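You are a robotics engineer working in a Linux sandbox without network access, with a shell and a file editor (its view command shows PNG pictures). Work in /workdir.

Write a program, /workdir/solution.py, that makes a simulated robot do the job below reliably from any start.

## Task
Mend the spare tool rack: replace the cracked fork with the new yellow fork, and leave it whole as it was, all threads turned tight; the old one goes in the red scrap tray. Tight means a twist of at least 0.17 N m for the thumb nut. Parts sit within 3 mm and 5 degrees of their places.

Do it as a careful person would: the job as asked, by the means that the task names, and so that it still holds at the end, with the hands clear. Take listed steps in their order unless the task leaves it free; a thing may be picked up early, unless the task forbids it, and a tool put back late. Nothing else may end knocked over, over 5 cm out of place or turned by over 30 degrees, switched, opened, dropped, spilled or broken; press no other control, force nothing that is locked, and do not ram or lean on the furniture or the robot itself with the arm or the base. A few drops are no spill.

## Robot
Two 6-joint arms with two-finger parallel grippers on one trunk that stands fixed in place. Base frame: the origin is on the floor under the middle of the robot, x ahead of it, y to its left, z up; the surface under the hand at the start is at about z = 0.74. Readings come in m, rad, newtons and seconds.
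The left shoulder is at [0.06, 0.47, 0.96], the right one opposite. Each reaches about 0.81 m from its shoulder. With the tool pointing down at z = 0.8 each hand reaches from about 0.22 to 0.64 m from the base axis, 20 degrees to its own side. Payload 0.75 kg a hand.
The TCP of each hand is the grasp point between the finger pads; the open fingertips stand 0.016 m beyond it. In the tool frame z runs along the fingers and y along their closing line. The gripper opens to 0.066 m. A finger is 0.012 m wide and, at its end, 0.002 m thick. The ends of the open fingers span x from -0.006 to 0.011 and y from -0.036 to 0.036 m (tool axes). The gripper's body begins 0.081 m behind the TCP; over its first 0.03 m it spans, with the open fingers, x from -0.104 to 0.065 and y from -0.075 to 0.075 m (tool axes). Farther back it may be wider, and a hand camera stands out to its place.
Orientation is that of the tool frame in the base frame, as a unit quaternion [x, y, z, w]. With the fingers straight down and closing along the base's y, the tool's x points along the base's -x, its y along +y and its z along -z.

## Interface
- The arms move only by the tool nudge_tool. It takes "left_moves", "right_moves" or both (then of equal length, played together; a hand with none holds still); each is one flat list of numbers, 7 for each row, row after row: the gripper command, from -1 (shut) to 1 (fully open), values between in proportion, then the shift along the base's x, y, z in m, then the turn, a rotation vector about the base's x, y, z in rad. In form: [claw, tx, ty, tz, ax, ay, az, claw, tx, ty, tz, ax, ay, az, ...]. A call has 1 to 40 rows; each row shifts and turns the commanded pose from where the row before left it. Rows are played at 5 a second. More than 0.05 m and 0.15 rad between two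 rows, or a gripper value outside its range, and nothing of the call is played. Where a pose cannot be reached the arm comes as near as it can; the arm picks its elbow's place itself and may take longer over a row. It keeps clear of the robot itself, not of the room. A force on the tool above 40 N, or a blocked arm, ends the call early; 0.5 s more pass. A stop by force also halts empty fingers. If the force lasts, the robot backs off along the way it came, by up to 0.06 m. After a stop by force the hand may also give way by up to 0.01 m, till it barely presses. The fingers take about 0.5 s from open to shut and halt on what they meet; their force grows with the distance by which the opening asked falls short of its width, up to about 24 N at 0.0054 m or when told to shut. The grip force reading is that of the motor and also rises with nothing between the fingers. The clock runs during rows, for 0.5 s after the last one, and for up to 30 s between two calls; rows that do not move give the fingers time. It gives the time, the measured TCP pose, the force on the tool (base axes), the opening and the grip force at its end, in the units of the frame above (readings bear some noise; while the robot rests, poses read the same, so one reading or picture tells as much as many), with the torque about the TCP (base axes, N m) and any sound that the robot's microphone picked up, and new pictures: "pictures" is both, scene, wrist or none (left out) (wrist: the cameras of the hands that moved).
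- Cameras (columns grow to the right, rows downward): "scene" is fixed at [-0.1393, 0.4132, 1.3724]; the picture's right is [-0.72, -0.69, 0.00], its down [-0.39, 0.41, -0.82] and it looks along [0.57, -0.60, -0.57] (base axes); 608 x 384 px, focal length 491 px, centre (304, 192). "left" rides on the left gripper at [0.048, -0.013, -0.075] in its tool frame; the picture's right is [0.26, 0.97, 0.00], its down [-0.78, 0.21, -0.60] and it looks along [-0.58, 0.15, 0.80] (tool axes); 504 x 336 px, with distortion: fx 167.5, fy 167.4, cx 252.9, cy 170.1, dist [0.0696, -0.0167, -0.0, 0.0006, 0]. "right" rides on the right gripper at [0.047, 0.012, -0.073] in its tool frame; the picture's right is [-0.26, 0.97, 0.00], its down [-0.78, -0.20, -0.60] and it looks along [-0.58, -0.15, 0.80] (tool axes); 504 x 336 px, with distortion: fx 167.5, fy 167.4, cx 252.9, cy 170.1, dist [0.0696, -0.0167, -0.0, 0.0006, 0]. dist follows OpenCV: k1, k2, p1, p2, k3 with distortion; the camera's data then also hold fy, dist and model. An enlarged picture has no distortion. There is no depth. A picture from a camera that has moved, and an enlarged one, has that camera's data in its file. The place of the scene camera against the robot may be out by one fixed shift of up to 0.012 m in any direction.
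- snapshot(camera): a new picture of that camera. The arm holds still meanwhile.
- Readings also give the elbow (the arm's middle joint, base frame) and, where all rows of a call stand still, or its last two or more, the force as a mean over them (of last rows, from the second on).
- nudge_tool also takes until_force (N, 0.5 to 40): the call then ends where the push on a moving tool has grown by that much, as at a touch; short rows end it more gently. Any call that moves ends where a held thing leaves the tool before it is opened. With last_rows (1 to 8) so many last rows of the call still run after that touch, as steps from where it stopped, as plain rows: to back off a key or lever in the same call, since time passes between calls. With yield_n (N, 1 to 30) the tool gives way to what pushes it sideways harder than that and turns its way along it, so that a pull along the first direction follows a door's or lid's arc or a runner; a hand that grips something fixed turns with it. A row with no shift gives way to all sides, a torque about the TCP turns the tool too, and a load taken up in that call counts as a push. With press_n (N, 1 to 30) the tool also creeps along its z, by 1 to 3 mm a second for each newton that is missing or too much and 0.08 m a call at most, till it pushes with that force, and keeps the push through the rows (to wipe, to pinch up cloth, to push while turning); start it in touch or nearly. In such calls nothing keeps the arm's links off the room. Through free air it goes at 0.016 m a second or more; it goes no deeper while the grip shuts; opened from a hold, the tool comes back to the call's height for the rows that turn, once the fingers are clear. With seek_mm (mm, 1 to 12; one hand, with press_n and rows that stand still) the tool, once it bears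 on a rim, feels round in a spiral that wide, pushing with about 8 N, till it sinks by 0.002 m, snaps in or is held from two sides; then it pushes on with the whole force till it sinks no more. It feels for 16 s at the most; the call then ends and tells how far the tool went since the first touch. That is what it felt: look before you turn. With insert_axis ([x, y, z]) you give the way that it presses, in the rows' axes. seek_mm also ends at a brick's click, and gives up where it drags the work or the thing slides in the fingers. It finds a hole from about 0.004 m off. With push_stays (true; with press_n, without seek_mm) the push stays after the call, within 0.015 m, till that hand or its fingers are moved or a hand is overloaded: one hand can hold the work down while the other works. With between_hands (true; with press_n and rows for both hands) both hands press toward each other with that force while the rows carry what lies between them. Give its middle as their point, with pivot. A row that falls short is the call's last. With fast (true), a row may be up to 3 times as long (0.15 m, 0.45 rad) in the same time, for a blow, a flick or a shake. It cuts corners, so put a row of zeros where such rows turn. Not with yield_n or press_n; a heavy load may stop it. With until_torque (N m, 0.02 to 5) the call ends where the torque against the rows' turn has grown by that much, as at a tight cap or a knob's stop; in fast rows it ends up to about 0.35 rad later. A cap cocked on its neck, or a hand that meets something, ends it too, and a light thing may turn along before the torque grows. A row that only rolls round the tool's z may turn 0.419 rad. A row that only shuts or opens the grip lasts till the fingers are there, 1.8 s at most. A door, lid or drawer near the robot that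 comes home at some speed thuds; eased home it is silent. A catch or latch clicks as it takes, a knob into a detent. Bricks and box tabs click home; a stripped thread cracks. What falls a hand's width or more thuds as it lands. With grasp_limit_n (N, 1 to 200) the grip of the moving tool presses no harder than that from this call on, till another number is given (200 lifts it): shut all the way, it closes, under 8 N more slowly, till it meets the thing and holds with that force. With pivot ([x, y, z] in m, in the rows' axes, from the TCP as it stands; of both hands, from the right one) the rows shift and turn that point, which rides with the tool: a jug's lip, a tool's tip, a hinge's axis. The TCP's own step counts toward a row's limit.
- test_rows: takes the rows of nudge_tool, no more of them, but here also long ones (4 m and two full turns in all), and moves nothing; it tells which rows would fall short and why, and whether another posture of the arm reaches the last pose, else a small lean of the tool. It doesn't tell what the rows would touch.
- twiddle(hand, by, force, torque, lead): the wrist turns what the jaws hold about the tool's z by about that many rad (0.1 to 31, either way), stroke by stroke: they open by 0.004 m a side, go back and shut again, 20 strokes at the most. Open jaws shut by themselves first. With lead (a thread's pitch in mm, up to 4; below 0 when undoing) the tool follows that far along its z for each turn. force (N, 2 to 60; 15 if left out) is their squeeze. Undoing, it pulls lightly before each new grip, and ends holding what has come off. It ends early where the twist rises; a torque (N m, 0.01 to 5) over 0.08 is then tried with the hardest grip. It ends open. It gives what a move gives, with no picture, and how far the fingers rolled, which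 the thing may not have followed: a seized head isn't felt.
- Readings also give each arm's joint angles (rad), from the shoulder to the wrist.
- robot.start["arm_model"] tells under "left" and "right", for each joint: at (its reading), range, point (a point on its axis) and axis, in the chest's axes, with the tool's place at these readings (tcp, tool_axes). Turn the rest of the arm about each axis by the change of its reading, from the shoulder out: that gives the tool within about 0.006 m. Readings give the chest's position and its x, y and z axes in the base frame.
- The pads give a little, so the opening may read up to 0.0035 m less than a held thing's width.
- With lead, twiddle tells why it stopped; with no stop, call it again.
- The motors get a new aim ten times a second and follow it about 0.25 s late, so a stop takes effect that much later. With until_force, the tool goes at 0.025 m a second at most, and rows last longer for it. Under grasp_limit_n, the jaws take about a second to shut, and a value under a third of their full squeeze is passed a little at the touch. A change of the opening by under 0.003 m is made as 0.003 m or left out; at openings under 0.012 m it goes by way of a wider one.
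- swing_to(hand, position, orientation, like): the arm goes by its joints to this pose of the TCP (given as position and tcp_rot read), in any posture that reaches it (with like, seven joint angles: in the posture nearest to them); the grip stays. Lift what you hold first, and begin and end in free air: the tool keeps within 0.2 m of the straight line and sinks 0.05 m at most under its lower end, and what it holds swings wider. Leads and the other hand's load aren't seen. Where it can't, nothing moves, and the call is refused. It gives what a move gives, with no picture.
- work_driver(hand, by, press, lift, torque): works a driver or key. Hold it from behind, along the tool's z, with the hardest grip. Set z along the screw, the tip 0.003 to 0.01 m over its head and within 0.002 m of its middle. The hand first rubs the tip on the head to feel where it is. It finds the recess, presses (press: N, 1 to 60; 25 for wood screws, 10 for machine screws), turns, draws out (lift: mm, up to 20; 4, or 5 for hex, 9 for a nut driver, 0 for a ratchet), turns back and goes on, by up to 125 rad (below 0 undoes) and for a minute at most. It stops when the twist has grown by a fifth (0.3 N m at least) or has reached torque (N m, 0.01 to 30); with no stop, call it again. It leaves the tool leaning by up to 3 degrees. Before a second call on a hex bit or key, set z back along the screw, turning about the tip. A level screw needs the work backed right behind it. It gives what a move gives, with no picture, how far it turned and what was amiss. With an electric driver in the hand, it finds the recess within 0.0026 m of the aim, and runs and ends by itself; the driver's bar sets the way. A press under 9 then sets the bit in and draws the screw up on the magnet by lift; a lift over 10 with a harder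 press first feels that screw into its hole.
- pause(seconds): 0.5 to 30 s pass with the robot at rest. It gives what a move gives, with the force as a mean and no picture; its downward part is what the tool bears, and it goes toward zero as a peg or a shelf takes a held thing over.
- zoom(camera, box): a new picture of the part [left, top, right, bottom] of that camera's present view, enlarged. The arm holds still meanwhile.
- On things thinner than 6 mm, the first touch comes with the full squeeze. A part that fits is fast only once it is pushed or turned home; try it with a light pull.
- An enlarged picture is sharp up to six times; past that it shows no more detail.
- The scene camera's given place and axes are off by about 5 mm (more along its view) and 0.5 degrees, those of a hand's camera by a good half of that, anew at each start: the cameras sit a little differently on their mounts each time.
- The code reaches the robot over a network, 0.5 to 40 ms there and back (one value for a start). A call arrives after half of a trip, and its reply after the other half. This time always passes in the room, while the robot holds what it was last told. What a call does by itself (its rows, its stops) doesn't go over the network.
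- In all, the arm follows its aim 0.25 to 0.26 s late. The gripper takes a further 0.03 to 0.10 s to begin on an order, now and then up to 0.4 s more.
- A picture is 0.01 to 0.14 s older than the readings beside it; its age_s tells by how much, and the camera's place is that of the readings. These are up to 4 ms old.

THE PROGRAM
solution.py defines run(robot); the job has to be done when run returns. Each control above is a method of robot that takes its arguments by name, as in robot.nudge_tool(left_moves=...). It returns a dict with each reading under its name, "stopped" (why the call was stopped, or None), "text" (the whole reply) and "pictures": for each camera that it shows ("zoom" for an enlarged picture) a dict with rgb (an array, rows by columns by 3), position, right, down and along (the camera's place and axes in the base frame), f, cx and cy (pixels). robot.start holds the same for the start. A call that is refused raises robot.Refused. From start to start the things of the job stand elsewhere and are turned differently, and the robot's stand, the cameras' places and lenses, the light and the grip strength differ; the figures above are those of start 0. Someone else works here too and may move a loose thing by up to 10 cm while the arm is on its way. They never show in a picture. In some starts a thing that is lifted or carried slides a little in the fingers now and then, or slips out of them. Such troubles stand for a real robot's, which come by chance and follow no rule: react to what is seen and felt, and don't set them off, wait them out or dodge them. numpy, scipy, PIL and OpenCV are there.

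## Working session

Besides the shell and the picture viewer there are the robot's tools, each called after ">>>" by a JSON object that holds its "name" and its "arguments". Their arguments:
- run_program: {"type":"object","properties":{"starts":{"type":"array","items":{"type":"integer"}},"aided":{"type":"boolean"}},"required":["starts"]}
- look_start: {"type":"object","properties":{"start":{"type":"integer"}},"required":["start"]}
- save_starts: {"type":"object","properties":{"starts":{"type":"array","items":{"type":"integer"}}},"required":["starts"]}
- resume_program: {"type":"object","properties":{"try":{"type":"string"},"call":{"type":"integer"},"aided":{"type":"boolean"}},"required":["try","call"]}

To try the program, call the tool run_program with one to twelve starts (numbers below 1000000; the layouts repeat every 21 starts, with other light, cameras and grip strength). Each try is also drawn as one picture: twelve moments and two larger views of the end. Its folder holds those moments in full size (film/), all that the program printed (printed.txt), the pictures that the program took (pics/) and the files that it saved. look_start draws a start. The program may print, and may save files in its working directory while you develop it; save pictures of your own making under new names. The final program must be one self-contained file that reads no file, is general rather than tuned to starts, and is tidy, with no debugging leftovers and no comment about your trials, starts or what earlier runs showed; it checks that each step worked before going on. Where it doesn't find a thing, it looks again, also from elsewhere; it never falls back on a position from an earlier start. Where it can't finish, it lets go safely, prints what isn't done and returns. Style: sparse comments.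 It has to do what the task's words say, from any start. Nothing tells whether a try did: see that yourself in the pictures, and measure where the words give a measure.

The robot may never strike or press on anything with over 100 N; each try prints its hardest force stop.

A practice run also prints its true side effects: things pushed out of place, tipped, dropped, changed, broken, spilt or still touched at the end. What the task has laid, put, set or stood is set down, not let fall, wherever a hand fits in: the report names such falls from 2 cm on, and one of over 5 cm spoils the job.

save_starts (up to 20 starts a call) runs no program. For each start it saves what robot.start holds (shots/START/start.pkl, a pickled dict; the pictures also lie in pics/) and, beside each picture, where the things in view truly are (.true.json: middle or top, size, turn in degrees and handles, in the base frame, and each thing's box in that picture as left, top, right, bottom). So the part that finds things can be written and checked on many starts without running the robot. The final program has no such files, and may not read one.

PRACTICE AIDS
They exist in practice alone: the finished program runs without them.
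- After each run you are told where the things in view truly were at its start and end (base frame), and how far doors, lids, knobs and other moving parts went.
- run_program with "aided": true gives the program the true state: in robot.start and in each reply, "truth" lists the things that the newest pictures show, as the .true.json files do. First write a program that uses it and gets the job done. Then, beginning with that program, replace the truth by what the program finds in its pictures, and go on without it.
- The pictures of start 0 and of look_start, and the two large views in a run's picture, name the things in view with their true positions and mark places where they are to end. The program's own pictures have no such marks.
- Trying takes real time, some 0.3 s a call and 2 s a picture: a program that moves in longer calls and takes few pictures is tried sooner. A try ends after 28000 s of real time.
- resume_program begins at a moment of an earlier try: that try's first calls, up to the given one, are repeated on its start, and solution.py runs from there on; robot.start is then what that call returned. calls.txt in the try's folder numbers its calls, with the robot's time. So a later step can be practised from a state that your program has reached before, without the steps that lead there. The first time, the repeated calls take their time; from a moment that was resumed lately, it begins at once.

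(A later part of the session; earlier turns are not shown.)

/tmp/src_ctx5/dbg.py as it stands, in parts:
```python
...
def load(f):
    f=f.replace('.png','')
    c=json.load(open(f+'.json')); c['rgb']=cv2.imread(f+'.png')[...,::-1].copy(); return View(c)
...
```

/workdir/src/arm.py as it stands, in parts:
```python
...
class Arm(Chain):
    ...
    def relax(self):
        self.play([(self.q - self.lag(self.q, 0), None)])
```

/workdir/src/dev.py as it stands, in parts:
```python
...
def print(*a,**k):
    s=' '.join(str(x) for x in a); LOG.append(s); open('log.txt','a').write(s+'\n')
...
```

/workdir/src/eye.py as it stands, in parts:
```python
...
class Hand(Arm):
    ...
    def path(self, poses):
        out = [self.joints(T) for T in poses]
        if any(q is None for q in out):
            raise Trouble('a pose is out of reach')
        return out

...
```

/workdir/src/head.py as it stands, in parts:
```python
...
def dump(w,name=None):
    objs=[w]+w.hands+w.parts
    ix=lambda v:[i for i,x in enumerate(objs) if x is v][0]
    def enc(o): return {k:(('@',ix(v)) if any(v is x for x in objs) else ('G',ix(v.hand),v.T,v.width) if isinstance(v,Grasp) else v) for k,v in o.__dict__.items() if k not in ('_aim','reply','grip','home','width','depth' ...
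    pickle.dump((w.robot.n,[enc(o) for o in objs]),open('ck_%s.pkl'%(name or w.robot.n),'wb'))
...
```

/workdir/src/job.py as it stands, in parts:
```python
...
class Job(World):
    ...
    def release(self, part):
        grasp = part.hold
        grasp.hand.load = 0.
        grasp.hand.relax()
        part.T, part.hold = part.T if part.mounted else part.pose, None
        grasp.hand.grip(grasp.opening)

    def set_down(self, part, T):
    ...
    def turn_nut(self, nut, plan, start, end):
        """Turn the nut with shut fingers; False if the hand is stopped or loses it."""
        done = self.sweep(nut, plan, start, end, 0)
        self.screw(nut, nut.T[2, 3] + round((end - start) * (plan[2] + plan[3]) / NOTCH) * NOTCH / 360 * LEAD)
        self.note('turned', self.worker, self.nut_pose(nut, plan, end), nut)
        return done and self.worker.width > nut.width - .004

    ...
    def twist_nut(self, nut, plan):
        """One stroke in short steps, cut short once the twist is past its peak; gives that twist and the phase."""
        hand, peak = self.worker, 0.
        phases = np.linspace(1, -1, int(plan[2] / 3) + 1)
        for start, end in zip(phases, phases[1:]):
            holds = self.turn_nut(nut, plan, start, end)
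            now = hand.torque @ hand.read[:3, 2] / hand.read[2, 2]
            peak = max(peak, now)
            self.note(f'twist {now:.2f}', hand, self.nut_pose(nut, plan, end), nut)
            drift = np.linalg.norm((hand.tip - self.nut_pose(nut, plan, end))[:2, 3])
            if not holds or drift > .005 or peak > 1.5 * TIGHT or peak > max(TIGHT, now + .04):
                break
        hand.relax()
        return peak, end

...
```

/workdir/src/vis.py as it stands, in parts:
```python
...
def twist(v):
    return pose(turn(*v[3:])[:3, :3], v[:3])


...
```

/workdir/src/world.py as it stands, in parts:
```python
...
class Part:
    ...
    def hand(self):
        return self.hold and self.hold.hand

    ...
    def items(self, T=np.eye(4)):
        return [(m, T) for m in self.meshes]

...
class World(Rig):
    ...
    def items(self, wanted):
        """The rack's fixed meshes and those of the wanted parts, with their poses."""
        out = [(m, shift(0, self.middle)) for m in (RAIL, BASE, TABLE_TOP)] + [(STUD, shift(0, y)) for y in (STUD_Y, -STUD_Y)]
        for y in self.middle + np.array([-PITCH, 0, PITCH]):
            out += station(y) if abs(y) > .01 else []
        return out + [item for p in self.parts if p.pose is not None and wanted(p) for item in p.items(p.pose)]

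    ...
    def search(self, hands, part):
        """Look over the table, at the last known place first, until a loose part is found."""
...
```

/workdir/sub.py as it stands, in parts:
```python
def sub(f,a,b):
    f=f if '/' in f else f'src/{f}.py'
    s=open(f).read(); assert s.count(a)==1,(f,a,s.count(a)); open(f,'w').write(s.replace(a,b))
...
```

```bash
cd /workdir && cat twists.py; cat > strokes.py <<'E'
import re,glob,pickle,sys
out=[]
for f in sorted(glob.glob('runs/0[345]*_start*/log.txt')):
    L=open(f).read().split('\n'); run=f.split('/')[1]
    plans=[[float(x) for x in re.findall(r'-?\d+\.?\d*',l.split('plan')[1].split(') [')[0].replace('np.float64','').replace('np.int64',''))] for l in L if ' plan (' in l]
    cur=None;k=-1
    for l in L:
        if l.startswith('=== tighten'): k+=1; cur=dict(run=run,nut=k,plan=plans[k] if k<len(plans) else None,strokes=[]); out.append(cur); tw=[];ws=[];ready=None
        elif l.startswith('==='): cur=None
        if cur is None: continue
        m=re.search(r'twist (-?[\d.]+).* w([\d.]+)',l)
        if m: tw.append(float(m.group(1))); ws.append(float(m.group(2)))
        elif ' true ' in l and tw:
            t=re.search(r"\['\[(.*?)\] yaw (-?\d+)",l)
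            cur['strokes'].append((tw,ws,int(t.group(2)) if t else None)); tw=[];ws=[]
out=[o for o in out if o['strokes']]
pickle.dump(out,open('/tmp/strokes.pkl','wb'))
print(len(out))
for o in out:
    s=o['strokes']; ys=[x[2] for x in s]
    d=[None if a is None or b is None else (a-b)%360 for a,b in zip(ys,ys[1:])]
    print(o['run'][:3],o['run'][9:],o['nut'],o['plan'] and o['plan'][:3],len(s),' '.join('%s:%d..%d/%.1f'%(dd,min(x[0])*100,max(x[0])*100,max(x[1])-min(x[1])) for dd,x in list(zip(['?']+d,s))[:7]))
E
python3 strokes.py | cut -c1-220
```

```text
import sys,glob,re
for d in sorted(glob.glob(f'runs/{sys.argv[1]}*')):
    try: L=open(d+'/log.txt').read().split('\n')
    except OSError: continue
    out=[];cur=None;on=False
    for l in L:
        if l.startswith('==='):
            if out: print(d[5:],' '.join(out))
            out=[];cur=None;on='tighten' in l
        m=re.search(r'twist (-?[\d.]+)',l)
        if m: cur=max(cur or -9,float(m.group(1)))
        m=re.search(r" true .*yaw (-?\d+) tilt",l)
        if on and m and cur is not None: out.append('%.2f@%s'%(cur,m.group(1))); cur=None
91
033 100 0 [4.0, -30.0, 90.0] 7 ?:-3..10/0.0 48:-3..12/0.0 49:-1..5/0.0 53:0..17/0.4 14:31..39/0.0 1:-6..36/1.2 0:-4..40/1.2
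033 100 1 [4.0, -30.0, 90.0] 7 ?:-2..7/0.0 52:-1..13/0.0 56:-1..4/0.8 47:-1..11/0.0 11:14..41/0.0 2:-2..38/0.8 1:-2..40/0.8
033 101 0 [18.0, 48.0, 54.0] 26 ?:-6..1/0.0 45:-4..0/0.0 45:-9..-1/0.4 14:-1..22/1.6 3:-16..24/1.2 1:-6..28/0.8 1:-3..27/0.8
033 101 1 [4.0, 45.0, 75.0] 4 ?:-3..14/0.4 11:-2..39/0.8 0:-1..33/1.2 1:-2..32/1.2
033 103 0 [4.0, -42.0, 84.0] 7 ?:-2..6/0.0 51:1..10/0.0 57:0..10/0.8 47:2..9/0.0 42:5..34/0.0 6:37..43/0.0 1:7..48/0.0
033 103 1 [4.0, -42.0, 84.0] 7 ?:-2..5/0.0 45:-1..12/0.0 45:-1..6/0.0 43:0..23/0.4 10:27..41/0.4 0:-3..46/0.4 1:0..41/0.4
033 104 0 [4.0, -45.0, 69.0] 4 ?:2..21/0.0 11:2..41/1.5 0:28..35/0.4 1:18..35/0.4
033 105 0 [28.0, 51.0, 39.0] 5 ?:-10..0/0.0 43:-8..23/0.0 9:-5..37/1.3 1:-7..36/1.3 2:-4..39/1.3
033 105 1 [28.0, 51.0, 39.0] 9 ?:0..4/0.0 49:-1..6/0.0 50:-1..4/0.0 57:-2..5/0.0 46:-4..2/0.0 44:-1..14/0.0 11:20..40/0.0
033 106 0 [4.0, -30.0, 90.0] 11 ?:-2..7/0.0 50:0..5/0.2 58:-2..4/0.4 47:-1..5/0.0 44:-1..5/0.2 46:-2..4/0.0 44:0..6/0.0
033 106 1 [4.0, -33.0, 90.0] 7 ?:0..7/0.0 64:1..6/0.3 45:-1..5/0.0 45:1..9/0.0 22:6..39/0.1 3:-3..36/1.3 1:-5..38/1.3
033 107 0 [4.0, -30.0, 90.0] 8 ?:-2..-2/0.0 47:1..11/0.0 45:-2..9/0.0 45:2..15/0.0 45:0..11/0.0 29:5..39/0.2 4:3..52/1.4
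033 107 1 [4.0, -30.0, 90.0] 11 ?:2..8/0.0 60:0..8/0.8 47:0..7/0.0 44:0..6/0.1 46:0..7/0.0 45:2..7/0.0 44:1..7/0.0
033 109 0 [24.0, 51.0, 33.0] 5 ?:-9..3/0.0 53:-11..8/0.1 11:13..32/0.8 4:24..41/0.3 0:11..42/0.3
033 109 1 [24.0, 51.0, 33.0] 9 ?:-10..7/0.0 45:-7..1/0.0 45:-5..6/0.0 45:-4..6/0.0 45:-8..3/0.1 45:-3..5/0.1 40:0..38/0.2
033 110 0 [4.0, -39.0, 69.0] 7 ?:1..9/0.0 65:0..6/0.0 46:1..6/0.0 45:2..7/0.0 22:8..43/0.2 1:6..41/1.5 0:3..38/1.5
033 110 1 [14.0, -42.0, 48.0] 6 ?:0..10/0.0 45:0..9/0.0 44:0..10/0.0 27:0..47/0.3 1:2..47/1.5 1:2..39/1.5
034 105 0 [28.0, 51.0, 39.0] 5 ?:-10..2/0.0 17:-5..26/1.3 7:17..32/1.3 5:9..30/1.3 1:-7..31/1.3
034 105 1 [14.0, 48.0, 30.0] 5 ?:-4..3/1.0 46:-3..22/0.0 10:26..41/0.3 1:-7..45/0.5 0:-1..45/0.5
034 106 0 [4.0, -30.0, 90.0] 11 ?:-2..5/0.0 53:0..5/0.3 56:-2..4/0.0 45:-2..5/0.0 46:1..4/0.0 45:-1..6/0.0 46:-5..4/0.1
034 106 1 [4.0, -33.0, 90.0] 12 ?:2..2/20.7 62:-1..5/1.0 46:0..7/0.0 45:2..6/0.0 45:2..10/0.0 46:1..7/0.0 44:-1..6/0.0
034 109 0 [24.0, 51.0, 33.0] 6 ?:-9..0/0.0 49:-9..-4/0.1 16:-8..23/1.4 9:17..37/1.3 1:-12..42/0.4 0:-20..42/0.3
034 109 1 [18.0, 48.0, 54.0] 6 ?:-5..6/0.1 45:-9..1/0.2 46:-10..1/0.2 24:-5..32/1.1 1:-4..36/1.6 1:-18..40/1.6
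034 111 0 [4.0, 42.0, 84.0] 15 ?:1..7/0.0 51:0..6/0.0 58:-1..5/0.0 46:-1..6/0.0 45:-2..5/0.0 45:-1..4/0.0 45:-1..6/0.0
034 111 1 [4.0, 30.0, 90.0] 7 ?:-1..8/0.0 50:0..6/0.3 58:0..6/1.0 47:-1..4/0.0 35:-2..38/0.0 0:21..28/0.3 1:28..32/0.3
036 102 0 [40.0, 48.0, 42.0] 5 ?:-22..1/0.0 24:-18..9/1.2 9:2..30/0.4 2:-18..33/1.2 1:-31..27/1.2
036 102 1 [32.0, 9.0, 15.0] 5 ?:-5..6/0.0 28:-10..4/0.0 23:-10..32/0.0 1:-12..27/1.2 0:9..25/0.0
036 108 0 [24.0, 51.0, 33.0] 5 ?:-9..-1/0.0 32:-9..15/0.4 7:-9..43/0.7 4:-8..38/1.0 0:-7..38/1.3
036 108 1 [12.0, 48.0, 24.0] 6 ?:-1..6/0.0 49:-1..4/0.0 39:-3..23/0.3 6:-8..38/1.3 2:-4..38/1.3 1:-1..35/1.3
036 113 0 [4.0, 42.0, 66.0] 24 ?:2..7/0.0 48:1..8/0.0 49:2..7/0.0 57:-1..7/0.8 47:-1..8/0.0 47:0..8/0.0 44:1..5/0.0
036 113 1 [4.0, 30.0, 90.0] 7 ?:-1..7/0.0 48:1..5/0.0 50:1..8/0.0 57:0..8/0.8 24:6..35/0.8 1:-2..31/1.5 0:-1..32/1.5
036 115 0 [4.0, -30.0, 90.0] 7 ?:1..11/0.0 52:-1..7/0.0 55:-1..8/0.6 48:1..9/0.0 39:-1..47/0.0 2:47..47/0.0 1:41..41/0.0
036 115 1 [4.0, -30.0, 90.0] 7 ?:0..7/0.0 50:1..10/0.3 57:-2..5/0.6 48:3..24/0.0 11:23..39/0.0 4:2..53/0.6 1:0..50/1.0
045 116 0 [24.0, 51.0, 33.0] 5 ?:-11..0/0.0 34:-8..19/0.0 9:-12..38/0.7 1:-12..35/1.0 1:-9..33/1.0
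045 116 1 [12.0, 48.0, 24.0] 9 ?:-5..1/0.0 49:-5..5/0.0 49:-4..6/0.0 58:-1..8/0.4 46:-5..6/0.4 44:-2..9/0.0 15:17..44/0.7
045 117 0 [24.0, 51.0, 33.0] 6 ?:-10..5/0.0 52:-8..2/0.0 57:-11..4/0.0 18:4..33/0.7 2:-8..33/1.0 1:-15..32/1.0
045 117 1 [12.0, 48.0, 24.0] 7 ?:-3..5/0.0 52:-3..7/0.0 57:0..7/0.7 48:-3..3/0.0 22:-2..34/0.7 2:3..30/1.0 1:-4..34/1.0
045 118 0 [32.0, 48.0, 18.0] 15 ?:-7..-2/0.0 46:-7..4/0.6 42:-8..25/0.3 1:-11..25/1.2 1:-10..21/1.5 1:-16..27/1.5 0:-11..16/1.5
045 118 1 [32.0, 9.0, 15.0] 40 ?:-4..10/0.6 30:-7..16/0.0 14:-11..33/0.9 1:-9..33/1.5 0:-12..21/1.5 1:-13..24/1.5 0:-14..20/1.5
045 119 0 [4.0, -30.0, 90.0] 11 ?:-4..5/0.0 49:-1..6/0.0 49:-5..6/0.0 55:-3..3/0.6 48:0..4/0.0 45:-1..5/0.0 45:-2..7/0.0
045 119 1 [4.0, -30.0, 90.0] 7 ?:-3..5/0.0 48:-1..8/0.0 50:1..9/0.0 51:-1..8/0.2 40:0..34/0.7 1:4..34/1.3 3:2..28/1.5
045 121 0 [4.0, -30.0, 90.0] 7 ?:-1..12/0.0 50:-3..11/0.0 49:-5..7/0.0 54:-3..6/0.4 35:4..28/1.0 0:22..31/0.2 1:13..32/0.4
045 121 1 [4.0, -30.0, 90.0] 7 ?:-4..10/0.0 49:-2..4/0.0 50:-2..4/0.0 49:-1..6/0.2 28:3..28/1.2 1:-3..30/1.2 1:4..31/1.2
045 123 0 [40.0, 51.0, 39.0] 12 ?:-19..-7/0.0 37:-16..5/0.2 13:-20..34/0.9 2:-27..27/1.3 1:-17..23/1.3 1:-28..21/1.3 1:-28..36/1.5
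045 123 1 [18.0, 45.0, 15.0] 6 ?:-4..4/0.4 31:-5..5/0.0 29:-6..6/0.0 18:7..38/0.4 2:-11..42/0.9 0:-8..39/1.3
045 125 0 [4.0, -45.0, 57.0] 4 ?:1..8/0.0 38:0..30/0.1 9:1..46/1.1 0:22..28/0.0
045 125 1 [20.0, -48.0, 54.0] 6 ?:-7..5/0.2 47:-6..4/0.1 44:-5..3/0.1 28:-2..42/0.3 4:-4..47/1.3 1:22..36/0.2
048 122 0 None 6 ?:-2..5/0.0 45:-5..3/0.0 43:-4..16/0.0 15:14..42/0.4 1:-13..46/0.9 0:-7..46/0.9
048 122 1 None 7 ?:0..6/0.0 49:0..8/0.0 50:-1..6/0.0 54:-1..14/0.6 14:19..41/0.2 0:0..40/0.6 4:1..45/0.8
049 128 0 [4.0, -30.0, 90.0] 7 ?:-1..4/0.0 50:1..5/0.0 60:1..7/1.1 46:-2..3/0.0 20:-1..32/1.1 1:-8..34/1.5 0:-7..34/1.5
049 128 1 [4.0, -30.0, 90.0] 7 ?:-1..5/0.3 50:1..7/0.0 61:0..6/1.1 46:0..5/0.0 22:5..36/0.8 1:-2..31/1.5 1:-4..32/1.5
049 129 0 [24.0, 51.0, 33.0] 7 ?:-10..6/0.0 31:-6..11/0.6 9:-3..34/0.6 1:-7..24/1.4 1:-10..24/1.4 1:-8..26/1.2 1:-2..27/1.2
049 129 1 [12.0, 48.0, 24.0] 8 ?:-2..10/0.0 50:-3..5/0.0 53:-1..6/0.2 51:-4..8/0.0 46:-4..6/0.0 27:-2..27/1.0 1:-5..30/1.4
049 131 0 [4.0, -39.0, 75.0] 4 ?:3..20/0.8 11:-1..35/1.1 2:-3..38/1.5 1:-2..42/1.5
049 131 1 [14.0, -42.0, 48.0] 6 ?:0..7/0.0 45:-2..5/0.0 45:-1..4/0.0 26:7..38/0.4 0:-5..42/1.5 1:-6..41/1.5
049 132 0 [4.0, 42.0, 84.0] 7 ?:-2..8/0.0 49:-1..6/0.0 52:-2..5/0.3 54:-1..6/0.0 23:5..39/0.2 0:-1..39/1.1 2:-2..39/1.3
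049 132 1 [4.0, 30.0, 90.0] 7 ?:-1..8/0.0 49:-3..7/0.0 50:-4..5/0.2 56:-1..16/0.4 14:25..40/0.4 0:-6..38/0.6 1:-7..40/0.6
049 133 0 [32.0, 48.0, 18.0] 9 ?:-9..3/0.0 43:-8..20/0.0 0:-15..28/1.3 1:-10..23/1.3 0:-18..21/1.3 1:18..28/0.2 0:-13..18/1.3
049 133 1 [32.0, 9.0, 15.0] 46 ?:-11..5/0.5 30:-16..8/0.0 15:-12..22/0.2 1:-18..22/1.3 0:-10..24/1.3 0:-17..22/1.3 0:-16..14/1.5
049 134 0 [4.0, 45.0, 75.0] 7 ?:0..6/0.0 51:0..6/0.0 50:3..8/0.0 53:0..5/0.0 24:2..48/0.0 1:4..39/1.2 0:13..25/0.0
049 134 1 [4.0, 30.0, 90.0] 7 ?:-4..6/0.0 49:1..8/0.0 50:-3..7/0.0 53:-1..6/0.4 25:6..42/0.0 0:3..41/1.2 1:3..45/1.2
049 135 0 [32.0, 48.0, 18.0] 6 ?:-15..4/0.2 38:-8..15/0.0 6:-20..27/1.5 0:-12..27/1.5 1:-11..24/1.5 0:14..28/0.3
049 135 1 [32.0, 9.0, 15.0] 24 ?:-10..2/0.0 29:-16..10/0.0 24:-7..28/0.2 0:-15..25/1.5 0:-8..21/1.4 1:-8..20/1.4 0:-6..17/1.4
049 137 0 [24.0, 51.0, 33.0] 5 ?:-10..0/0.0 20:-7..18/1.5 6:20..26/0.6 1:3..33/0.6 0:2..27/0.9
049 137 1 [12.0, 48.0, 24.0] 6 ?:-1..7/0.0 51:-2..6/0.0 33:-1..15/0.3 6:-2..33/0.9 0:-1..28/1.2 1:-4..26/1.2
049 138 0 [24.0, 51.0, 33.0] 5 ?:-9..2/0.0 48:-10..8/0.0 17:-6..25/0.2 6:22..40/0.1 0:-2..41/0.1
049 138 1 [12.0, 48.0, 24.0] 8 ?:-4..7/0.0 48:-4..8/0.0 48:-4..8/0.0 51:0..5/0.0 53:-3..8/0.3 42:-5..44/0.1 2:51..51/0.0
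049 142 0 [4.0, -30.0, 90.0] 7 ?:-4..6/0.0 50:-2..6/0.0 60:-2..6/1.0 46:-3..10/0.0 21:3..38/0.1 0:-5..38/1.1 1:-5..31/1.1
049 142 1 [4.0, -30.0, 90.0] 7 ?:-4..9/0.0 49:0..4/0.0 61:-1..7/1.0 45:-1..17/0.0 9:25..37/1.0 0:-8..33/1.1 1:-7..36/0.8
050 130 0 [24.0, 54.0, 36.0] 7 ?:-8..1/0.0 50:-9..5/0.0 13:-6..34/1.4 2:11..32/0.7 1:-19..25/1.4 1:-12..23/1.4 0:10..26/1.4
050 130 1 [16.0, 51.0, 51.0] 8 ?:-7..2/0.0 46:-5..1/0.0 44:-2..3/0.0 22:1..32/1.0 1:0..24/1.4 0:-3..27/1.4 1:-3..25/1.4
050 131 0 [4.0, -36.0, 72.0] 4 ?:2..16/0.4 11:-2..45/0.7 1:-2..41/1.5 0:-1..38/1.5
050 131 1 [14.0, -42.0, 48.0] 6 ?:0..4/0.0 46:-3..5/0.0 45:-3..6/0.0 22:3..39/0.4 0:3..41/1.5 2:-1..42/1.5
050 135 0 [32.0, 48.0, 18.0] 10 ?:-7..7/0.1 44:-4..25/0.3 1:-11..31/1.5 0:-21..27/1.5 1:-19..22/1.5 1:-12..17/1.5 0:-15..21/1.4
050 135 1 [32.0, 9.0, 15.0] 6 ?:-9..10/0.5 30:-12..12/0.0 16:-8..30/0.8 0:0..25/1.4 1:-2..23/1.5 0:-9..27/1.4
050 136 0 [4.0, -30.0, 90.0] 7 ?:-1..9/0.0 50:0..5/0.3 59:2..8/1.0 47:0..6/0.0 34:0..40/0.0 1:26..34/0.3 0:27..34/0.3
050 136 1 [4.0, -30.0, 90.0] 7 ?:2..7/0.0 52:-1..9/0.0 55:-1..6/0.0 45:0..20/0.0 12:26..44/0.4 0:-3..40/0.6 1:-3..38/0.6
050 139 0 [32.0, 45.0, 21.0] 5 ?:-10..3/0.0 34:-10..34/0.8 1:-14..32/1.4 0:-11..24/1.4 1:-9..28/1.4
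050 139 1 [32.0, 9.0, 15.0] 7 ?:-7..3/0.0 30:-12..6/0.0 18:-12..3/0.9 23:-3..22/0.5 5:-10..38/0.1 3:-7..42/0.5 1:-11..41/0.9
050 140 0 [4.0, -30.0, 90.0] 7 ?:0..9/0.0 50:-1..8/0.0 49:-1..6/0.4 53:1..6/0.3 25:2..38/0.0 4:5..48/1.3 0:9..28/0.3
050 140 1 [4.0, -30.0, 90.0] 7 ?:2..6/0.0 50:-1..8/0.0 51:-1..5/0.0 52:0..6/0.0 24:5..45/0.0 4:6..46/1.3 1:20..26/0.0
050 141 0 [4.0, -42.0, 66.0] 5 ?:0..8/0.0 34:0..24/0.2 9:-3..44/0.9 0:3..39/1.3 1:5..42/1.2
050 141 1 [18.0, -48.0, 54.0] 6 ?:-1..4/0.0 46:-5..6/0.1 45:-3..2/0.1 22:6..37/1.1 1:3..38/1.3 1:-1..40/1.4
050 144 0 [40.0, 48.0, 42.0] 98 ?:-16..-8/0.0 31:-16..0/0.6 7:-22..16/1.2 0:-21..19/1.2 1:-22..11/1.2 1:-25..10/1.2 0:-28..9/1.2
050 144 1 [32.0, 9.0, 15.0] 153 ?:-7..4/0.6 30:-9..9/0.0 14:-12..33/0.0 0:-10..27/1.2 0:-11..20/1.2 0:-11..17/1.2 1:-13..19/1.2
050 145 0 [4.0, -39.0, 87.0] 7 ?:0..8/0.0 53:3..7/0.1 55:2..10/0.0 46:2..9/0.1 21:10..47/0.3 0:-6..46/1.3 1:2..45/1.3
050 145 1 [14.0, -48.0, 48.0] 7 ?:0..7/0.0 45:-1..5/0.0 45:-5..4/0.1 45:-1..3/0.0 22:5..45/0.2 0:1..39/1.3 0:-5..44/1.3
050 146 0 [4.0, -42.0, 66.0] 5 ?:2..8/0.0 45:0..24/0.0 6:-4..38/1.3 0:23..27/0.0 0:19..28/0.0
050 146 1 [18.0, -48.0, 54.0] 6 ?:-5..5/0.0 45:-2..1/0.0 45:-2..5/0.0 43:-2..25/0.0 9:28..41/0.5 1:-9..39/0.3
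050 147 0 [28.0, 51.0, 39.0] 5 ?:-13..3/0.0 46:-12..14/0.1 10:-5..43/1.3 1:11..30/0.3 0:23..37/0.3
050 147 1 [14.0, 48.0, 30.0] 4 ?:0..8/0.0 36:-2..28/0.1 7:7..40/1.1 0:4..40/1.3
```

```bash
cd /workdir && python3 - <<'E'
import pickle,numpy as np,collections
out=pickle.load(open('/tmp/strokes.pkl','rb'))
free=[];stall=[]
for o in out:
    s=o['strokes']; ys=[x[2] for x in s]
    for k in range(1,len(s)):
        if ys[k] is None or ys[k-1] is None: continue
        d=(ys[k-1]-ys[k]+90)%360-90
        w=np.array(s[k][1]); climb=(w-np.minimum.accumulate(w)).max(); tw=s[k][0]
        nxt=(ys[k]-ys[k+1]+90)%360-90 if k+1<len(s) and ys[k+1] is not None else 0
        if d>=20 and nxt>=20: free.append((round(climb,1),max(tw),o['run'],k))
        if d<=4 and k<12: stall.append((round(climb,1),max(tw),len(tw),o['run'],k))
print(len(free),collections.Counter(f[0] for f in free), sorted(free,key=lambda f:-f[1])[:5])
print(len(stall),sorted(collections.Counter(f[0] for f in stall).items()))
print([f for f in stall if f[1]<=.25 and f[0]<.75])
print(len([f for f in stall if f[1]<=.25]))
E
python3 - <<'E'
import re,glob
for f in sorted(glob.glob('/workdir/runs/0[45]*_start*/log.txt')):
    L=open(f).read().split('\n'); on=False; res=[]; y0=None; y1=None
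    for l in L:
        if l.startswith('==='):
            if on and y0 is not None and y1 is not None: res.append((y0-y1)%360)
            on='tighten' in l; y0=y1=None
        t=re.search(r"\['\[(.*?)\] yaw (-?\d+)",l)
        if on and t and ' probe ' in l: y0=int(t.group(2))
        if on and t and ' true ' in l: y1=int(t.group(2))
    if res: print(f.split('/')[3],res,end=' | ')
E
```

```text
195 Counter({np.float64(0.0): 194, np.float64(0.2): 1}) [(np.float64(0.0), 0.15, '033_start107', 3), (np.float64(0.0), 0.13, '033_start100', 1), (np.float64(0.0), 0.12, '033_start100', 1), (np.float64(0.0), 0.12, '033_start103', 1), (np.float64(0.0), 0.11, '033_start107', 1)]
247 [(np.float64(0.0), 69), (np.float64(0.1), 9), (np.float64(0.2), 22), (np.float64(0.3), 38), (np.float64(0.4), 23), (np.float64(0.5), 7), (np.float64(0.6), 5), (np.float64(0.7), 9), (np.float64(0.8), 11), (np.float64(0.9), 4), (np.float64(1.0), 9), (np.float64(1.1), 12), (np.float64(1.2), 18), (np.float64(1.3), 1), (np.float64(1.4), 7), (np.float64(1.5), 2), (np.float64(1.6), 1)]
[(np.float64(0.0), 0.25, 2, '036_start102', 4), (np.float64(0.0), 0.25, 6, '045_start118', 3), (np.float64(0.3), 0.21, 6, '045_start118', 4), (np.float64(0.3), 0.16, 6, '045_start118', 6), (np.float64(0.3), 0.17, 6, '045_start118', 7), (np.float64(0.3), 0.17, 6, '045_start118', 8), (np.float64(0.3), 0.25, 6, '045_start118', 9), (np.float64(0.3), 0.13, 6, '045_start118', 10), (np.float64(0.3), 0.17, 6, '045_start118', 11), (np.float64(0.0), 0.21, 5, '045_start118', 4), (np.float64(0.0), 0.24, 5, '045_start118', 5), (np.float64(0.0), 0.2, 5, '045_start118', 6), (np.float64(0.0), 0.2, 5, '045_start118', 7), (np.float64(0.0), 0.19, 5, '045_start118', 8), (np.float64(0.0), 0.17, 5, '045_start118', 9), (np.float64(0.0), 0.15, 5, '045_start118',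 10), (np.float64(0.0), 0.24, 5, '045_start118', 11), (np.float64(0.7), 0.23, 8, '045_start123', 8), (np.float64(0.2), 0.23, 6, '049_start133', 3), (np.float64(0.2), 0.21, 6, '049_start133', 4), (np.float64(0.2), 0.18, 6, '049_start133', 6), (np.float64(0.2), 0.16, 6, '049_start133', 7), (np.float64(0.0), 0.22, 5, '049_start133', 3), (np.float64(0.0), 0.24, 5, '049_start133', 4), (np.float64(0.0), 0.22, 5, '049_start133', 5), (np.float64(0.0), 0.14, 5, '049_start133', 6), (np.float64(0.0), 0.11, 5, '049_start133', 7), (np.float64(0.0), 0.11, 5, '049_start133', 8), (np.float64(0.0), 0.11, 5, '049_start133', 9), (np.float64(0.0), 0.12, 5, '049_start133', 10), (np.float64(0.0), 0.14, 5, '049_start133', 11), (np.float64(0.0), 0.25, 2, '049_start134', 6), (np.float64(0.3), 0.24, 6, '049_start135', 4), (np.float64(0.0), 0.25, 5, '049_start135', 3), (np.float64(0.0), 0.21, 5, '049_start135', 4), (np.float64(0.0), 0.2, 5, '049_start135', 5), (np.float64(0.0), 0.17, 5, '049_start135', 6), (np.float64(0.0), 0.12, 5, '049_start135', 7), (np.float64(0.0), 0.18, 5, '049_start135', 8), (np.float64(0.0), 0.13, 5, '049_start135', 9), (np.float64(0.0), 0.15, 5, '049_start135', 10), (np.float64(0.0), 0.15, 5, '049_start135', 11), (np.float64(0.3), 0.22, 6, '050_start135', 4), (np.float64(0.3), 0.17, 6, '050_start135', 5), (np.float64(0.2), 0.21, 6, '050_start135', 6), (np.float64(0.2), 0.19, 6, '050_start135', 7), (np.float64(0.2), 0.22, 6, '050_start135', 8), (np.float64(0.2), 0.25, 3, '050_start135', 9), (np.float64(0.0), 0.25, 5, '050_start135', 3), (np.float64(0.0), 0.23, 5, '050_start135', 4), (np.float64(0.7), 0.24, 7, '050_start139', 3), (np.float64(0.0), 0.2, 5, '050_start144', 4), (np.float64(0.0), 0.17, 5, '050_start144', 5), (np.float64(0.0), 0.19, 5, '050_start144', 6), (np.float64(0.0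), 0.19, 5, '050_start144', 7), (np.float64(0.0), 0.2, 5, '050_start144', 8), (np.float64(0.0), 0.21, 5, '050_start144', 9), (np.float64(0.0), 0.16, 5, '050_start144', 10), (np.float64(0.0), 0.13, 5, '050_start144', 11)]
80
045_start116 [349, 350] | 045_start117 [346, 347] | 045_start118 [351, 358] | 045_start119 [345, 350] | 045_start121 [347, 345] | 045_start123 [0, 352] | 045_start125 [351, 354] | 048_start122 [341, 340] | 049_start128 [344, 347] | 049_start129 [348, 345] | 049_start131 [349, 350] | 049_start132 [348, 338] | 049_start133 [348, 357] | 049_start134 [348, 348] | 049_start135 [347, 351] | 049_start137 [331, 344] | 049_start138 [348, 353] | 049_start142 [346, 332] | 050_start130 [347, 348] | 050_start131 [347, 348] | 050_start135 [350, 344] | 050_start136 [350, 350] | 050_start139 [349, 19] | 050_start140 [351, 352] | 050_start141 [349, 351] | 050_start144 [11, 3] | 050_start145 [348, 348] | 050_start146 [346, 348] | 050_start147 [355, 348] | 
```

```bash
cd /workdir && python3 - <<'E'
import pickle,numpy as np,collections
out=pickle.load(open('/tmp/strokes.pkl','rb'))
for o in out:
    s=o['strokes']; ys=[x[2] for x in s]; firm=0; end=None; marks=''
    for k,(tw,w,y) in enumerate(s):
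        slips=np.ptp(w)>.9 and np.ptp(w)<4 and np.ptp(tw)>.25
        hard=max(tw)>.25 or slips
        firm=firm+hard if max(tw)>.12 or slips else 0
        marks+='F' if hard else '.' if firm else '0'
        if firm==3: end=k; break
    if end is None or end!=len(s)-1: print(o['run'],o['nut'],len(s),end,marks,None if end is None or None in (ys[end],ys[-1]) else (ys[end]-ys[-1])%360, [ (a-b)%360 for a,b in zip(ys[:end+1],ys[1:end+1])] if end and None not in ys else '')
E
```

```text
033_start101 0 26 6 0000FFF 10 [45, 45, 14, 3, 1, 1]
034_start105 0 5 3 0FFF 1 [17, 7, 5]
034_start109 0 6 4 00FFF 0 [49, 16, 9, 1]
036_start102 0 5 3 0FFF 1 [24, 9, 2]
036_start102 1 5 None 00FF. None 
045_start118 0 15 5 000FFF 4 [46, 42, 1, 1, 1]
045_start118 1 40 4 00FFF 14 [30, 14, 1, 0]
045_start123 0 12 4 00FFF 8 [37, 13, 2, 1]
049_start129 0 7 4 00FFF 2 [31, 9, 1, 1]
049_start133 0 9 4 00FFF 2 [43, 0, 1, 0]
049_start133 1 46 5 000FFF 14 [30, 15, 1, 0, 0]
049_start134 0 7 None 0000FF. None 
049_start135 0 6 4 00FFF 0 [38, 6, 0, 1]
049_start135 1 24 4 00FFF 8 [29, 24, 0, 0]
049_start138 0 5 None 000FF None 
050_start130 0 7 4 00FFF 1 [50, 13, 2, 1]
050_start130 1 8 6 000F.FF 1 [46, 44, 22, 1, 0, 1]
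050_start135 0 10 4 00FFF 3 [44, 1, 0, 1]
050_start135 1 6 None 00F..F None 
050_start139 0 5 3 0FFF 1 [34, 1, 0]
050_start144 0 98 4 00FFF 27 [31, 7, 0, 1]
050_start144 1 153 4 00FFF 20 [30, 14, 0, 0]
050_start146 1 6 None 0000FF None 
```

```bash
cd /workdir && python3 - <<'E'
import sys; sys.path.insert(0,'.')
from sub import *
sub('src/job.py','''        hand, peak = self.worker, 0.
        phases = np.linspace(1, -1, int(plan[2] / 3) + 1)
        for start, end in zip(phases, phases[1:]):
            holds = self.turn_nut(nut, plan, start, end)
            now = hand.torque @ hand.read[:3, 2] / hand.read[2, 2]
            peak = max(peak, now)
''','''        hand, low, peak, widths = self.worker, 0., 0., []
        phases = np.linspace(1, -1, int(plan[2] / 3) + 1)
        for start, end in zip(phases, phases[1:]):
            holds = self.turn_nut(nut, plan, start, end)
            now = hand.torque @ hand.read[:3, 2] / hand.read[2, 2]
            low, peak, widths = min(low, now), max(peak, now), widths + [hand.width]
''')
sub('src/job.py','''        hand.relax()
        return peak, end
''','''        hand.relax()
        # A leaning hand reads too little; when the fingers slip over the ribs, the reading's rise is the twist.
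        return peak - low * (holds and np.ptp(widths) > .0009), end
''')
E
cat /tmp/reach.py; cat src/mock.py src/sim.py; grep -n -B3 -A25 "mount_clamp" runs/050_start143/log.txt | tail -70 | cut -c1-220; grep -n "lies" runs/050_start143/log.txt
```

```text
import sys; sys.path.insert(0,'src')
from sim import *
import os
def state(s):
    f=f'/tmp/state{s}.pkl'; w=make(s,Dry); w.setup()
    if not os.path.exists(f):
        w.persist(w.stage,w.new,w.rack_options(w.new)); w.persist(w.pull_holder); w.persist(w.offer_holder); w.persist(w.hand_over,w.helper); w.persist(w.hold_aside)
        for part in (*w.nuts,w.strip,w.old): w.persist(w.dismount,part)
        w.persist(w.mount,w.new); w.persist(w.mount,w.strip)
        pickle.dump(([h.q for h in w.hands],[h.width for h in w.hands],[(p.T,p.mounted,p.hold and (p.hold.T,p.hold.width)) for p in w.parts]),open(f,'wb'))
    qs,ws,ps=pickle.load(open(f,'rb'))
    for h,q,wd in zip(w.hands,qs,ws): h.q=q; h.cmd=q.copy(); h.read=h.fk(q); h.width=wd
    for p,(T,m,hold) in zip(w.parts,ps): p.T,p.mounted,p.hold=T,m,hold and Grasp(w.helper,*hold)
    return w
if __name__=='__main__':
    w=state(int(sys.argv[1])); n=w.nuts[0]; h=w.worker; room=w.rooms(n)[h]; print(h.name,fmt(w.holder.pose))
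    for x,y in eval(sys.argv[2]):
        print(x,y)
        for tilt in (-45,-38,-30,-15,0,12,24,36,46,53):
            row=''
            for a in range(-180,180,15):
                G=tool((x/1000,y/1000,TABLE_Z+.0105),a,tilt)@shift(z=.002); r=room.rate(h,[raised(G,.03),G],.034)
                row+=' ' if h.joints(G) is None else '.' if not r else str(min(int(r*10),9))
            print('%4d %s'%(tilt,row))
import sys,json,pickle,time; sys.path.insert(0,'src')
from job import *
np.set_printoptions(precision=1,suppress=True,linewidth=170)
def truth(s):
    out=[]
    for c in ('scene','left','right'): out+=json.load(open(f'shots/{s}/pics/000_{c}.true.json'))['things']
    f=[t for t in out if t['name']=='cracked fork'][0]; P=lambda f:pose(None,f['centre'])@turn(z=np.radians(f['yaw']-90))@shift(.018,0,-.004)
    n=[t for t in out if t['name']=='yellow fork' and t['centre'][2]<.8]
    return P(f),(inv(P(f))@P(n[0]) if n else None)
class R:
    def __init__(s,st): s.start=pickle.load(open(f'shots/{st}/start.pkl','rb'))
def make(s,cls=Job):
    w=cls(R(s)); rack,new=truth(s)
    for h in w.hands: h.base=inv(rack); h.q=h.solve(tool((.26,-.36*h.sign,1.08),0,10)); h.cmd=h.q.copy(); h.read=h.fk(h.q)
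    w.new.T=None if new is None else level(new,TABLE_Z); w.tray.T=shift(-.097,-.283,TABLE_Z); w.assign_hands(); return w
def load_ck(run,name,start,cls=Job):
    import glob
    n,st=pickle.load(open(glob.glob(f'runs/{run}*')[0]+f'/ck_{name}.pkl','rb')); w=cls(R(start)); objs=[w]+w.hands+w.parts
    for o,d in zip(objs,st):
        for k,v in d.items():
            tag=v[0] if isinstance(v,tuple) and v and isinstance(v[0],str) else None
            setattr(o,k,objs[v[1]] if tag=='@' else Grasp(objs[v[1]],*v[2:]) if tag=='G' else v)
    for n in w.nuts: n.rest(n.lie)
    return w
def fmt(T):
    v=untwist(T); return '%s %s'%(v[:3]*1000, np.degrees(v[3:]))
"""Kinematic dry run of the whole plan."""
from mock import *
import job, traceback
class Dry(Job):
    verbose=False
    def setup(w):
        w.worst=(1,None); w.moves=0; w.log=[]
        for h in w.hands:
            def follow(path,width=None,h=h,**k):
                h.q=path[-1].copy(); h.cmd=h.q.copy(); h.read=h.fk(h.q); w.moves+=1
                if width is not None: h.grip(width)
                return True
            def grip(width,h=h,**k):
                h.width=width if width>0 else w.expect; return h.width
            h.follow,h.grip,h.relax,h.swing=follow,grip,lambda:None,lambda q,h=h:h.follow([q])
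            h.look=lambda *a:None; h.width=OPEN
    def travel(w,hand,T,width=None):
        room=w.room(hand); ex=points_of(w.held(hand)); wd=max(hand.width,width or 0); path=room.route(hand,T,wd,ex)
        c=min(room.clearance(hand,q,wd,ex) for q in path)
        if c<w.worst[0]: w.worst=c,w.step
        hand.follow(path,width=width)
    def look(w,*a): return True
    def measure(w,hand,part,*a,**k): return part.pose,1.
    def spot(w,*a): return True
    def prepare(w): return True
    def take(w,part,grasp): w.expect=grasp.width; w.log.append(f'{grasp.hand.name[0]}:{part.name.split()[0]}'); return super().take(part,grasp)
    def lower(w,hand,G,depth):
        p=[p for p in w.parts if p.hand is hand][0]; z=w.floor
        hand.move(raised(hand.tip,z-p.pose[2,3])); return True
    def set_down(w,part,T): w.floor=T[2,3]; w.log.append('(%d,%d)'%tuple(T[:2,3]*1000)); return super().set_down(part,T)
    def put_on(w,part,seat,yaw=0.): w.floor=seat; return super().put_on(part,seat,yaw)
    def reach_nut(w,nut,plan): w.expect=.02; w.off=True; return super().reach_nut(nut,plan)
    def start_nut(w,nut): w.off=False; return super().start_nut(nut)
    def comes_off(w,nut): return True
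    def twist_nut(w,nut,plan): return .3,1
    def grip_holder(w,g): w.expect=g.width; return super().grip_holder(g)
    def hand_over(w,hand):
        r=super().hand_over(hand); w.log.append('meet(%d,%d) L%.2f q4 %.1f'%(*w.holder.pose[:2,3]*1000,w.lever(hand,w.holder.pose),hand.q[4])); return r
    def hold_aside(w):
        r=super().hold_aside(); w.log.append('aside(%d,%d) L%.2f'%(*w.holder.pose[:2,3]*1000,w.lever(w.helper,w.holder.pose))); return r
    def holder_yaw(w,hand): w.yaws=getattr(w,'yaws',0)+1; return 30 if w.yaws==1 else 0
    def look_for(w,hands,part,place):
        T=w.tray0 if part is w.tray else w.where[part]; r=super().look_for(hands,part,place); part.T=T; return r
    def search(w,hands,part): w.tray0=w.tray.T; w.where={part:part.T}; lie=part.lie; super().search(hands,part); part.rest(lie)
    def examine(w,hands,nut): pass
    def regroup(w): raise
    def drag_nut(w,nut):
        w.expect=.02; tips=[]; g=w.worker.grip
        def grip(width,**k): tips.extend([w.worker.tip]*int(width==0 or len(tips)==1)); return g(width)
        w.worker.grip=grip; ok=super().drag_nut(nut); w.worker.grip=g; w.log.append(f'dragnut {ok}')
        if ok: nut.T=shift(*(tips[-1]-tips[-2])[:2,3])@nut.T; w.log.append('(%d,%d)'%tuple(nut.T[:2,3]*1000))
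        return ok
    def drag_fork(w,fork):
        ok=super().drag_fork(fork); w.log.append(f'drag {ok}')
        if ok: fork.T=shift(np.copysign(.04,-.17-fork.T[0,3]))@fork.T
        return ok
    def persist(w,step,*a):
        w.step=step.__name__+' '+' '.join(getattr(x,'name','') for x in a[:1]); t=time.process_time(); super().persist(step,*a)
        if w.verbose: print(w.step,'%.1f'%(time.process_time()-t),w.log[-2:])
def dry(s,change=None):
    w=make(s,Dry); w.setup(); t=time.process_time()
    if w.new.T is None: w.new.T=shift(-.15,.2,TABLE_Z)
    if change: change(w)
    try: w.mend(); res='ok'
    except Trouble as e: res=f'FAIL in {w.step}: {e}'+(traceback.format_exc() if Dry.verbose else '')
    print(s,w.worker.name,res,'cpu %.0f'%(time.process_time()-t),'worst %.1f %s'%(w.worst[0]*1000,w.worst[1]),' '.join(w.log),flush=True)
if __name__=='__main__':
    Dry.verbose=len(sys.argv)==2
    for s in sys.argv[1:]: dry(int(s))
145-323   849 set True  [0.4 1.1 0.1] [ 0.3 -0.2 -0.2] w19.4
146-    measure 328 thumb nut 1.00 [-0.2  0.1  0.1] [-0.  0. -0.]
147-328   854 lies      [ 0.7 -0.2 29.9] [-0.  -0.2 -0.1] w34.3 | [-204.8  -78.6  -97.9] [-0.   0.  19.7] | ['[-203.  -79.  -98.] yaw -3 tilt 0']
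148:=== dismount_clamp call 329 t 854
149-    look 334 0.77 [ 0.4 -0.3  0.1] [ 0.1  0.  -0. ]
150-    look 338 0.69 [ 0.1  0.1 -0.3] [-0.  0. -0.]
151-    look 343 0.69 [0.1 0.1 0.2] [ 0.  0. -0.]
152-348   881 down      [ 0.4  0.  -0.4] [-0.1  0.   0.2] w66.0 | [ 0.  0. 13.] [0. 0. 0.] | ['[ 0.  0. 13.] yaw -180 tilt 0']
153-353   887 lift      [-0.5 -0.2 10.7] [0.2 0.2 0.3] w60.9
154-354   889 lift      [-0.1 -0.6 21.7] [ 0.   0.1 -0.1] w60.9
155-355   891 lift      [-0.4  0.1 27.1] [ 0.1  0.1 -0.1] w60.9
156-    measure 357 clamp strip 0.90 [ 0.3 -0.  -1.2] [ 0. -0. -0.]
157-357   892 held      [-0.5  0.2 27.5] [ 0.2  0.1 -0.1] w60.9 | [-0.2  0.3 39.3] [ 0.2  0.1 -0.1] | ['[ 0.  0. 41.] yaw -180 tilt 0']
158-    measure 364 clamp strip 0.81 [ 0.1  0.  -2.4] [-0. -0.  0.]
159-374   928 set True  [ 0.4  0.7 -0.4] [0.3 0.  0.4] w60.9
160-    measure 379 clamp strip 0.94 [-0.1  0.2 -0.1] [ 0. -0. -0.]
161-379   933 lies      [ 0.1  0.7 29.9] [0.1 0.1 0.1] w66.0 | [-164.9 -179.5 -101.1] [  0.    0.  100.4] | ['[-164. -180. -101.] yaw -79 tilt 0']
162-=== dismount_cracked call 380 t 933
163-    look 386 0.74 [ 0.2 -0.  -0.1] [-0.  0. -0.]
164-    look 390 0.70 [-0.   0.  -0.3] [ 0.   0.1 -0. ]
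165-    look 395 0.72 [-0.2  0.2 -0.1] [-0.1  0.  -0.1]
166-398   960 down      [0.2 0.2 0.3] [ 0.2  0.1 -0.2] w66.0 | [-18.    0.    4.5] [0. 0. 0.] | ['[-18.   0.   4.] yaw 0 tilt 0']
167-402   964 lift      [-0.9 -0.8  9.9] [-0.1  0.3 -0.1] w62.9
168-403   966 lift      [-0.1 -0.3 21.7] [-0.1  0.2 -0.3] w62.9
169-404   968 lift      [-0.3  0.2 33.8] [0. 0. 0.] w62.9
170-    measure 406 cracked fork 0.93 [ 0.1 -0.1 -1.2] [-0.   0.7  0.1]
171-406   970 held      [-0.3  0.3 34.3] [-0.   0.   0.1] w62.9 | [-18.1   0.4  37.7] [-0.   0.7  0.3] | ['[-18.   0.  39.] yaw 0 tilt 0']
172-    measure 413 scrap tray 0.99 [-0.   0.4  1. ] [-0.   0.   0.7]
173-    measure 417 cracked fork 0.95 [0.2 0.  0.2] [ 0.1 -2.8 -0.2]
--
205-    look 521 0.72 [ 0.2 -0.2  0.7] [ 0.   0.  -0.1]
206-    measure 523 new fork 0.99 [-0.1  0.5 -1.2] [ 0.2 -0.5  0.2]
207-523  1140 lies      [0. 0. 0.] [0. 0. 0.] w66.0 | [-18.    0.    4.5] [0. 0. 0.] | ['[-18.   1.   4.] yaw 0 tilt 0']
208:=== mount_clamp call 524 t 1140
209-    measure 530 clamp strip 0.99 [-0.   0.8 -0.1] [ 0. -0. -0.]
210-    measure 534 clamp strip 0.00 [-0.  0.  0.] [ 0. -0.  0.]
211-536  1158 spot 0.66 0.97 [0. 0. 0.] [0. 0. 0.] w66.0
212-536  1158 spot 0.61 0.00 [0. 0. 0.] [0. 0. 0.] w66.0
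213-536  1158 spot 0.56 0.00 [0. 0. 0.] [0. 0. 0.] w66.0
214-    spot 536 clamp strip [ -76.6 -151.8 -105. ] [  0.    0.  100.6]
215-the clamp strip lies out of reach
216-    look 543 0.83 [0.2 0.6 0.4] [ 0.2 -0.1 -0.1]
217-    look 546 0.69 [-0.2 -0.1  0. ] [-0.  0. -0.]
218-the clamp strip lies out of reach
219-    look 553 0.70 [ 0.  -0.1  0.1] [-0.  0. -0.]
220-    look 556 0.81 [-0.   0.1 -0.1] [0. 0. 0.]
221-Traceback (most recent call last):
222-  File "solution.py", line 2199, in main
223-    try: w.mend()
224-         ~~~~~~^^
225-  File "solution.py", line 2066, in mend
226-    self.persist(self.mount, self.strip)
227-    ~~~~~~~~~~~~^^^^^^^^^^^^^^^^^^^^^^^^
228-  File "solution.py", line 2164, in persist
229-    print('=== %s call %d t %.0f'%(name,self.robot.n,self.robot.t)); dump(self,'%d_%s'%(self.robot.n,name)); super().persist(step,*a)
230-                                                                                                             ~~~~~~~~~~~~~~~^^^^^^^^^
231-  File "solution.py", line 1372, in persist
232-    if step(*arguments):
233-       ~~~~^^^^^^^^^^^^
42:112   234 lies      [-0.1 -0.  31.4] [-0.   0.   0.5] w66.0 | [-149.8  -32.7  -99.9] [  0.    0.  -40.1] | ['[-148.  -32. -101.] yaw -40 tilt 0']
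108:257   609 lies      [-0.3  1.4 29.2] [ 0.2 -0.2 -0. ] w34.3 | [-163.5 -116.4  -98.3] [  0.    0.  -99.9] | ['[-164. -116.  -98.] yaw -143 tilt 0']
147:328   854 lies      [ 0.7 -0.2 29.9] [-0.  -0.2 -0.1] w34.3 | [-204.8  -78.6  -97.9] [-0.   0.  19.7] | ['[-203.  -79.  -98.] yaw -3 tilt 0']
161:379   933 lies      [ 0.1  0.7 29.9] [0.1 0.1 0.1] w66.0 | [-164.9 -179.5 -101.1] [  0.    0.  100.4] | ['[-164. -180. -101.] yaw -79 tilt 0']
176:431  1022 lies      [ 0.7 -0.9 44.3] [-0.3  0.   0.1] w66.0 | [-116.5 -278.7  -96.1] [  0.7  -0.  178.8] | ['[-115. -279.  -97.] yaw 179 tilt 0']
207:523  1140 lies      [0. 0. 0.] [0. 0. 0.] w66.0 | [-18.    0.    4.5] [0. 0. 0.] | ['[-18.   1.   4.] yaw 0 tilt 0']
215:the clamp strip lies out of reach
218:the clamp strip lies out of reach
241:    raise Trouble(f'the {part.name} lies out of reach')
242:<run_path>.Trouble: the clamp strip lies out of reach
244:FAILED Trouble('the clamp strip lies out of reach') ['the clamp strip is not in its place', 'the thumb nuts are not both tight', 'the tool holder is not in its seat'] 575 1271.2
```

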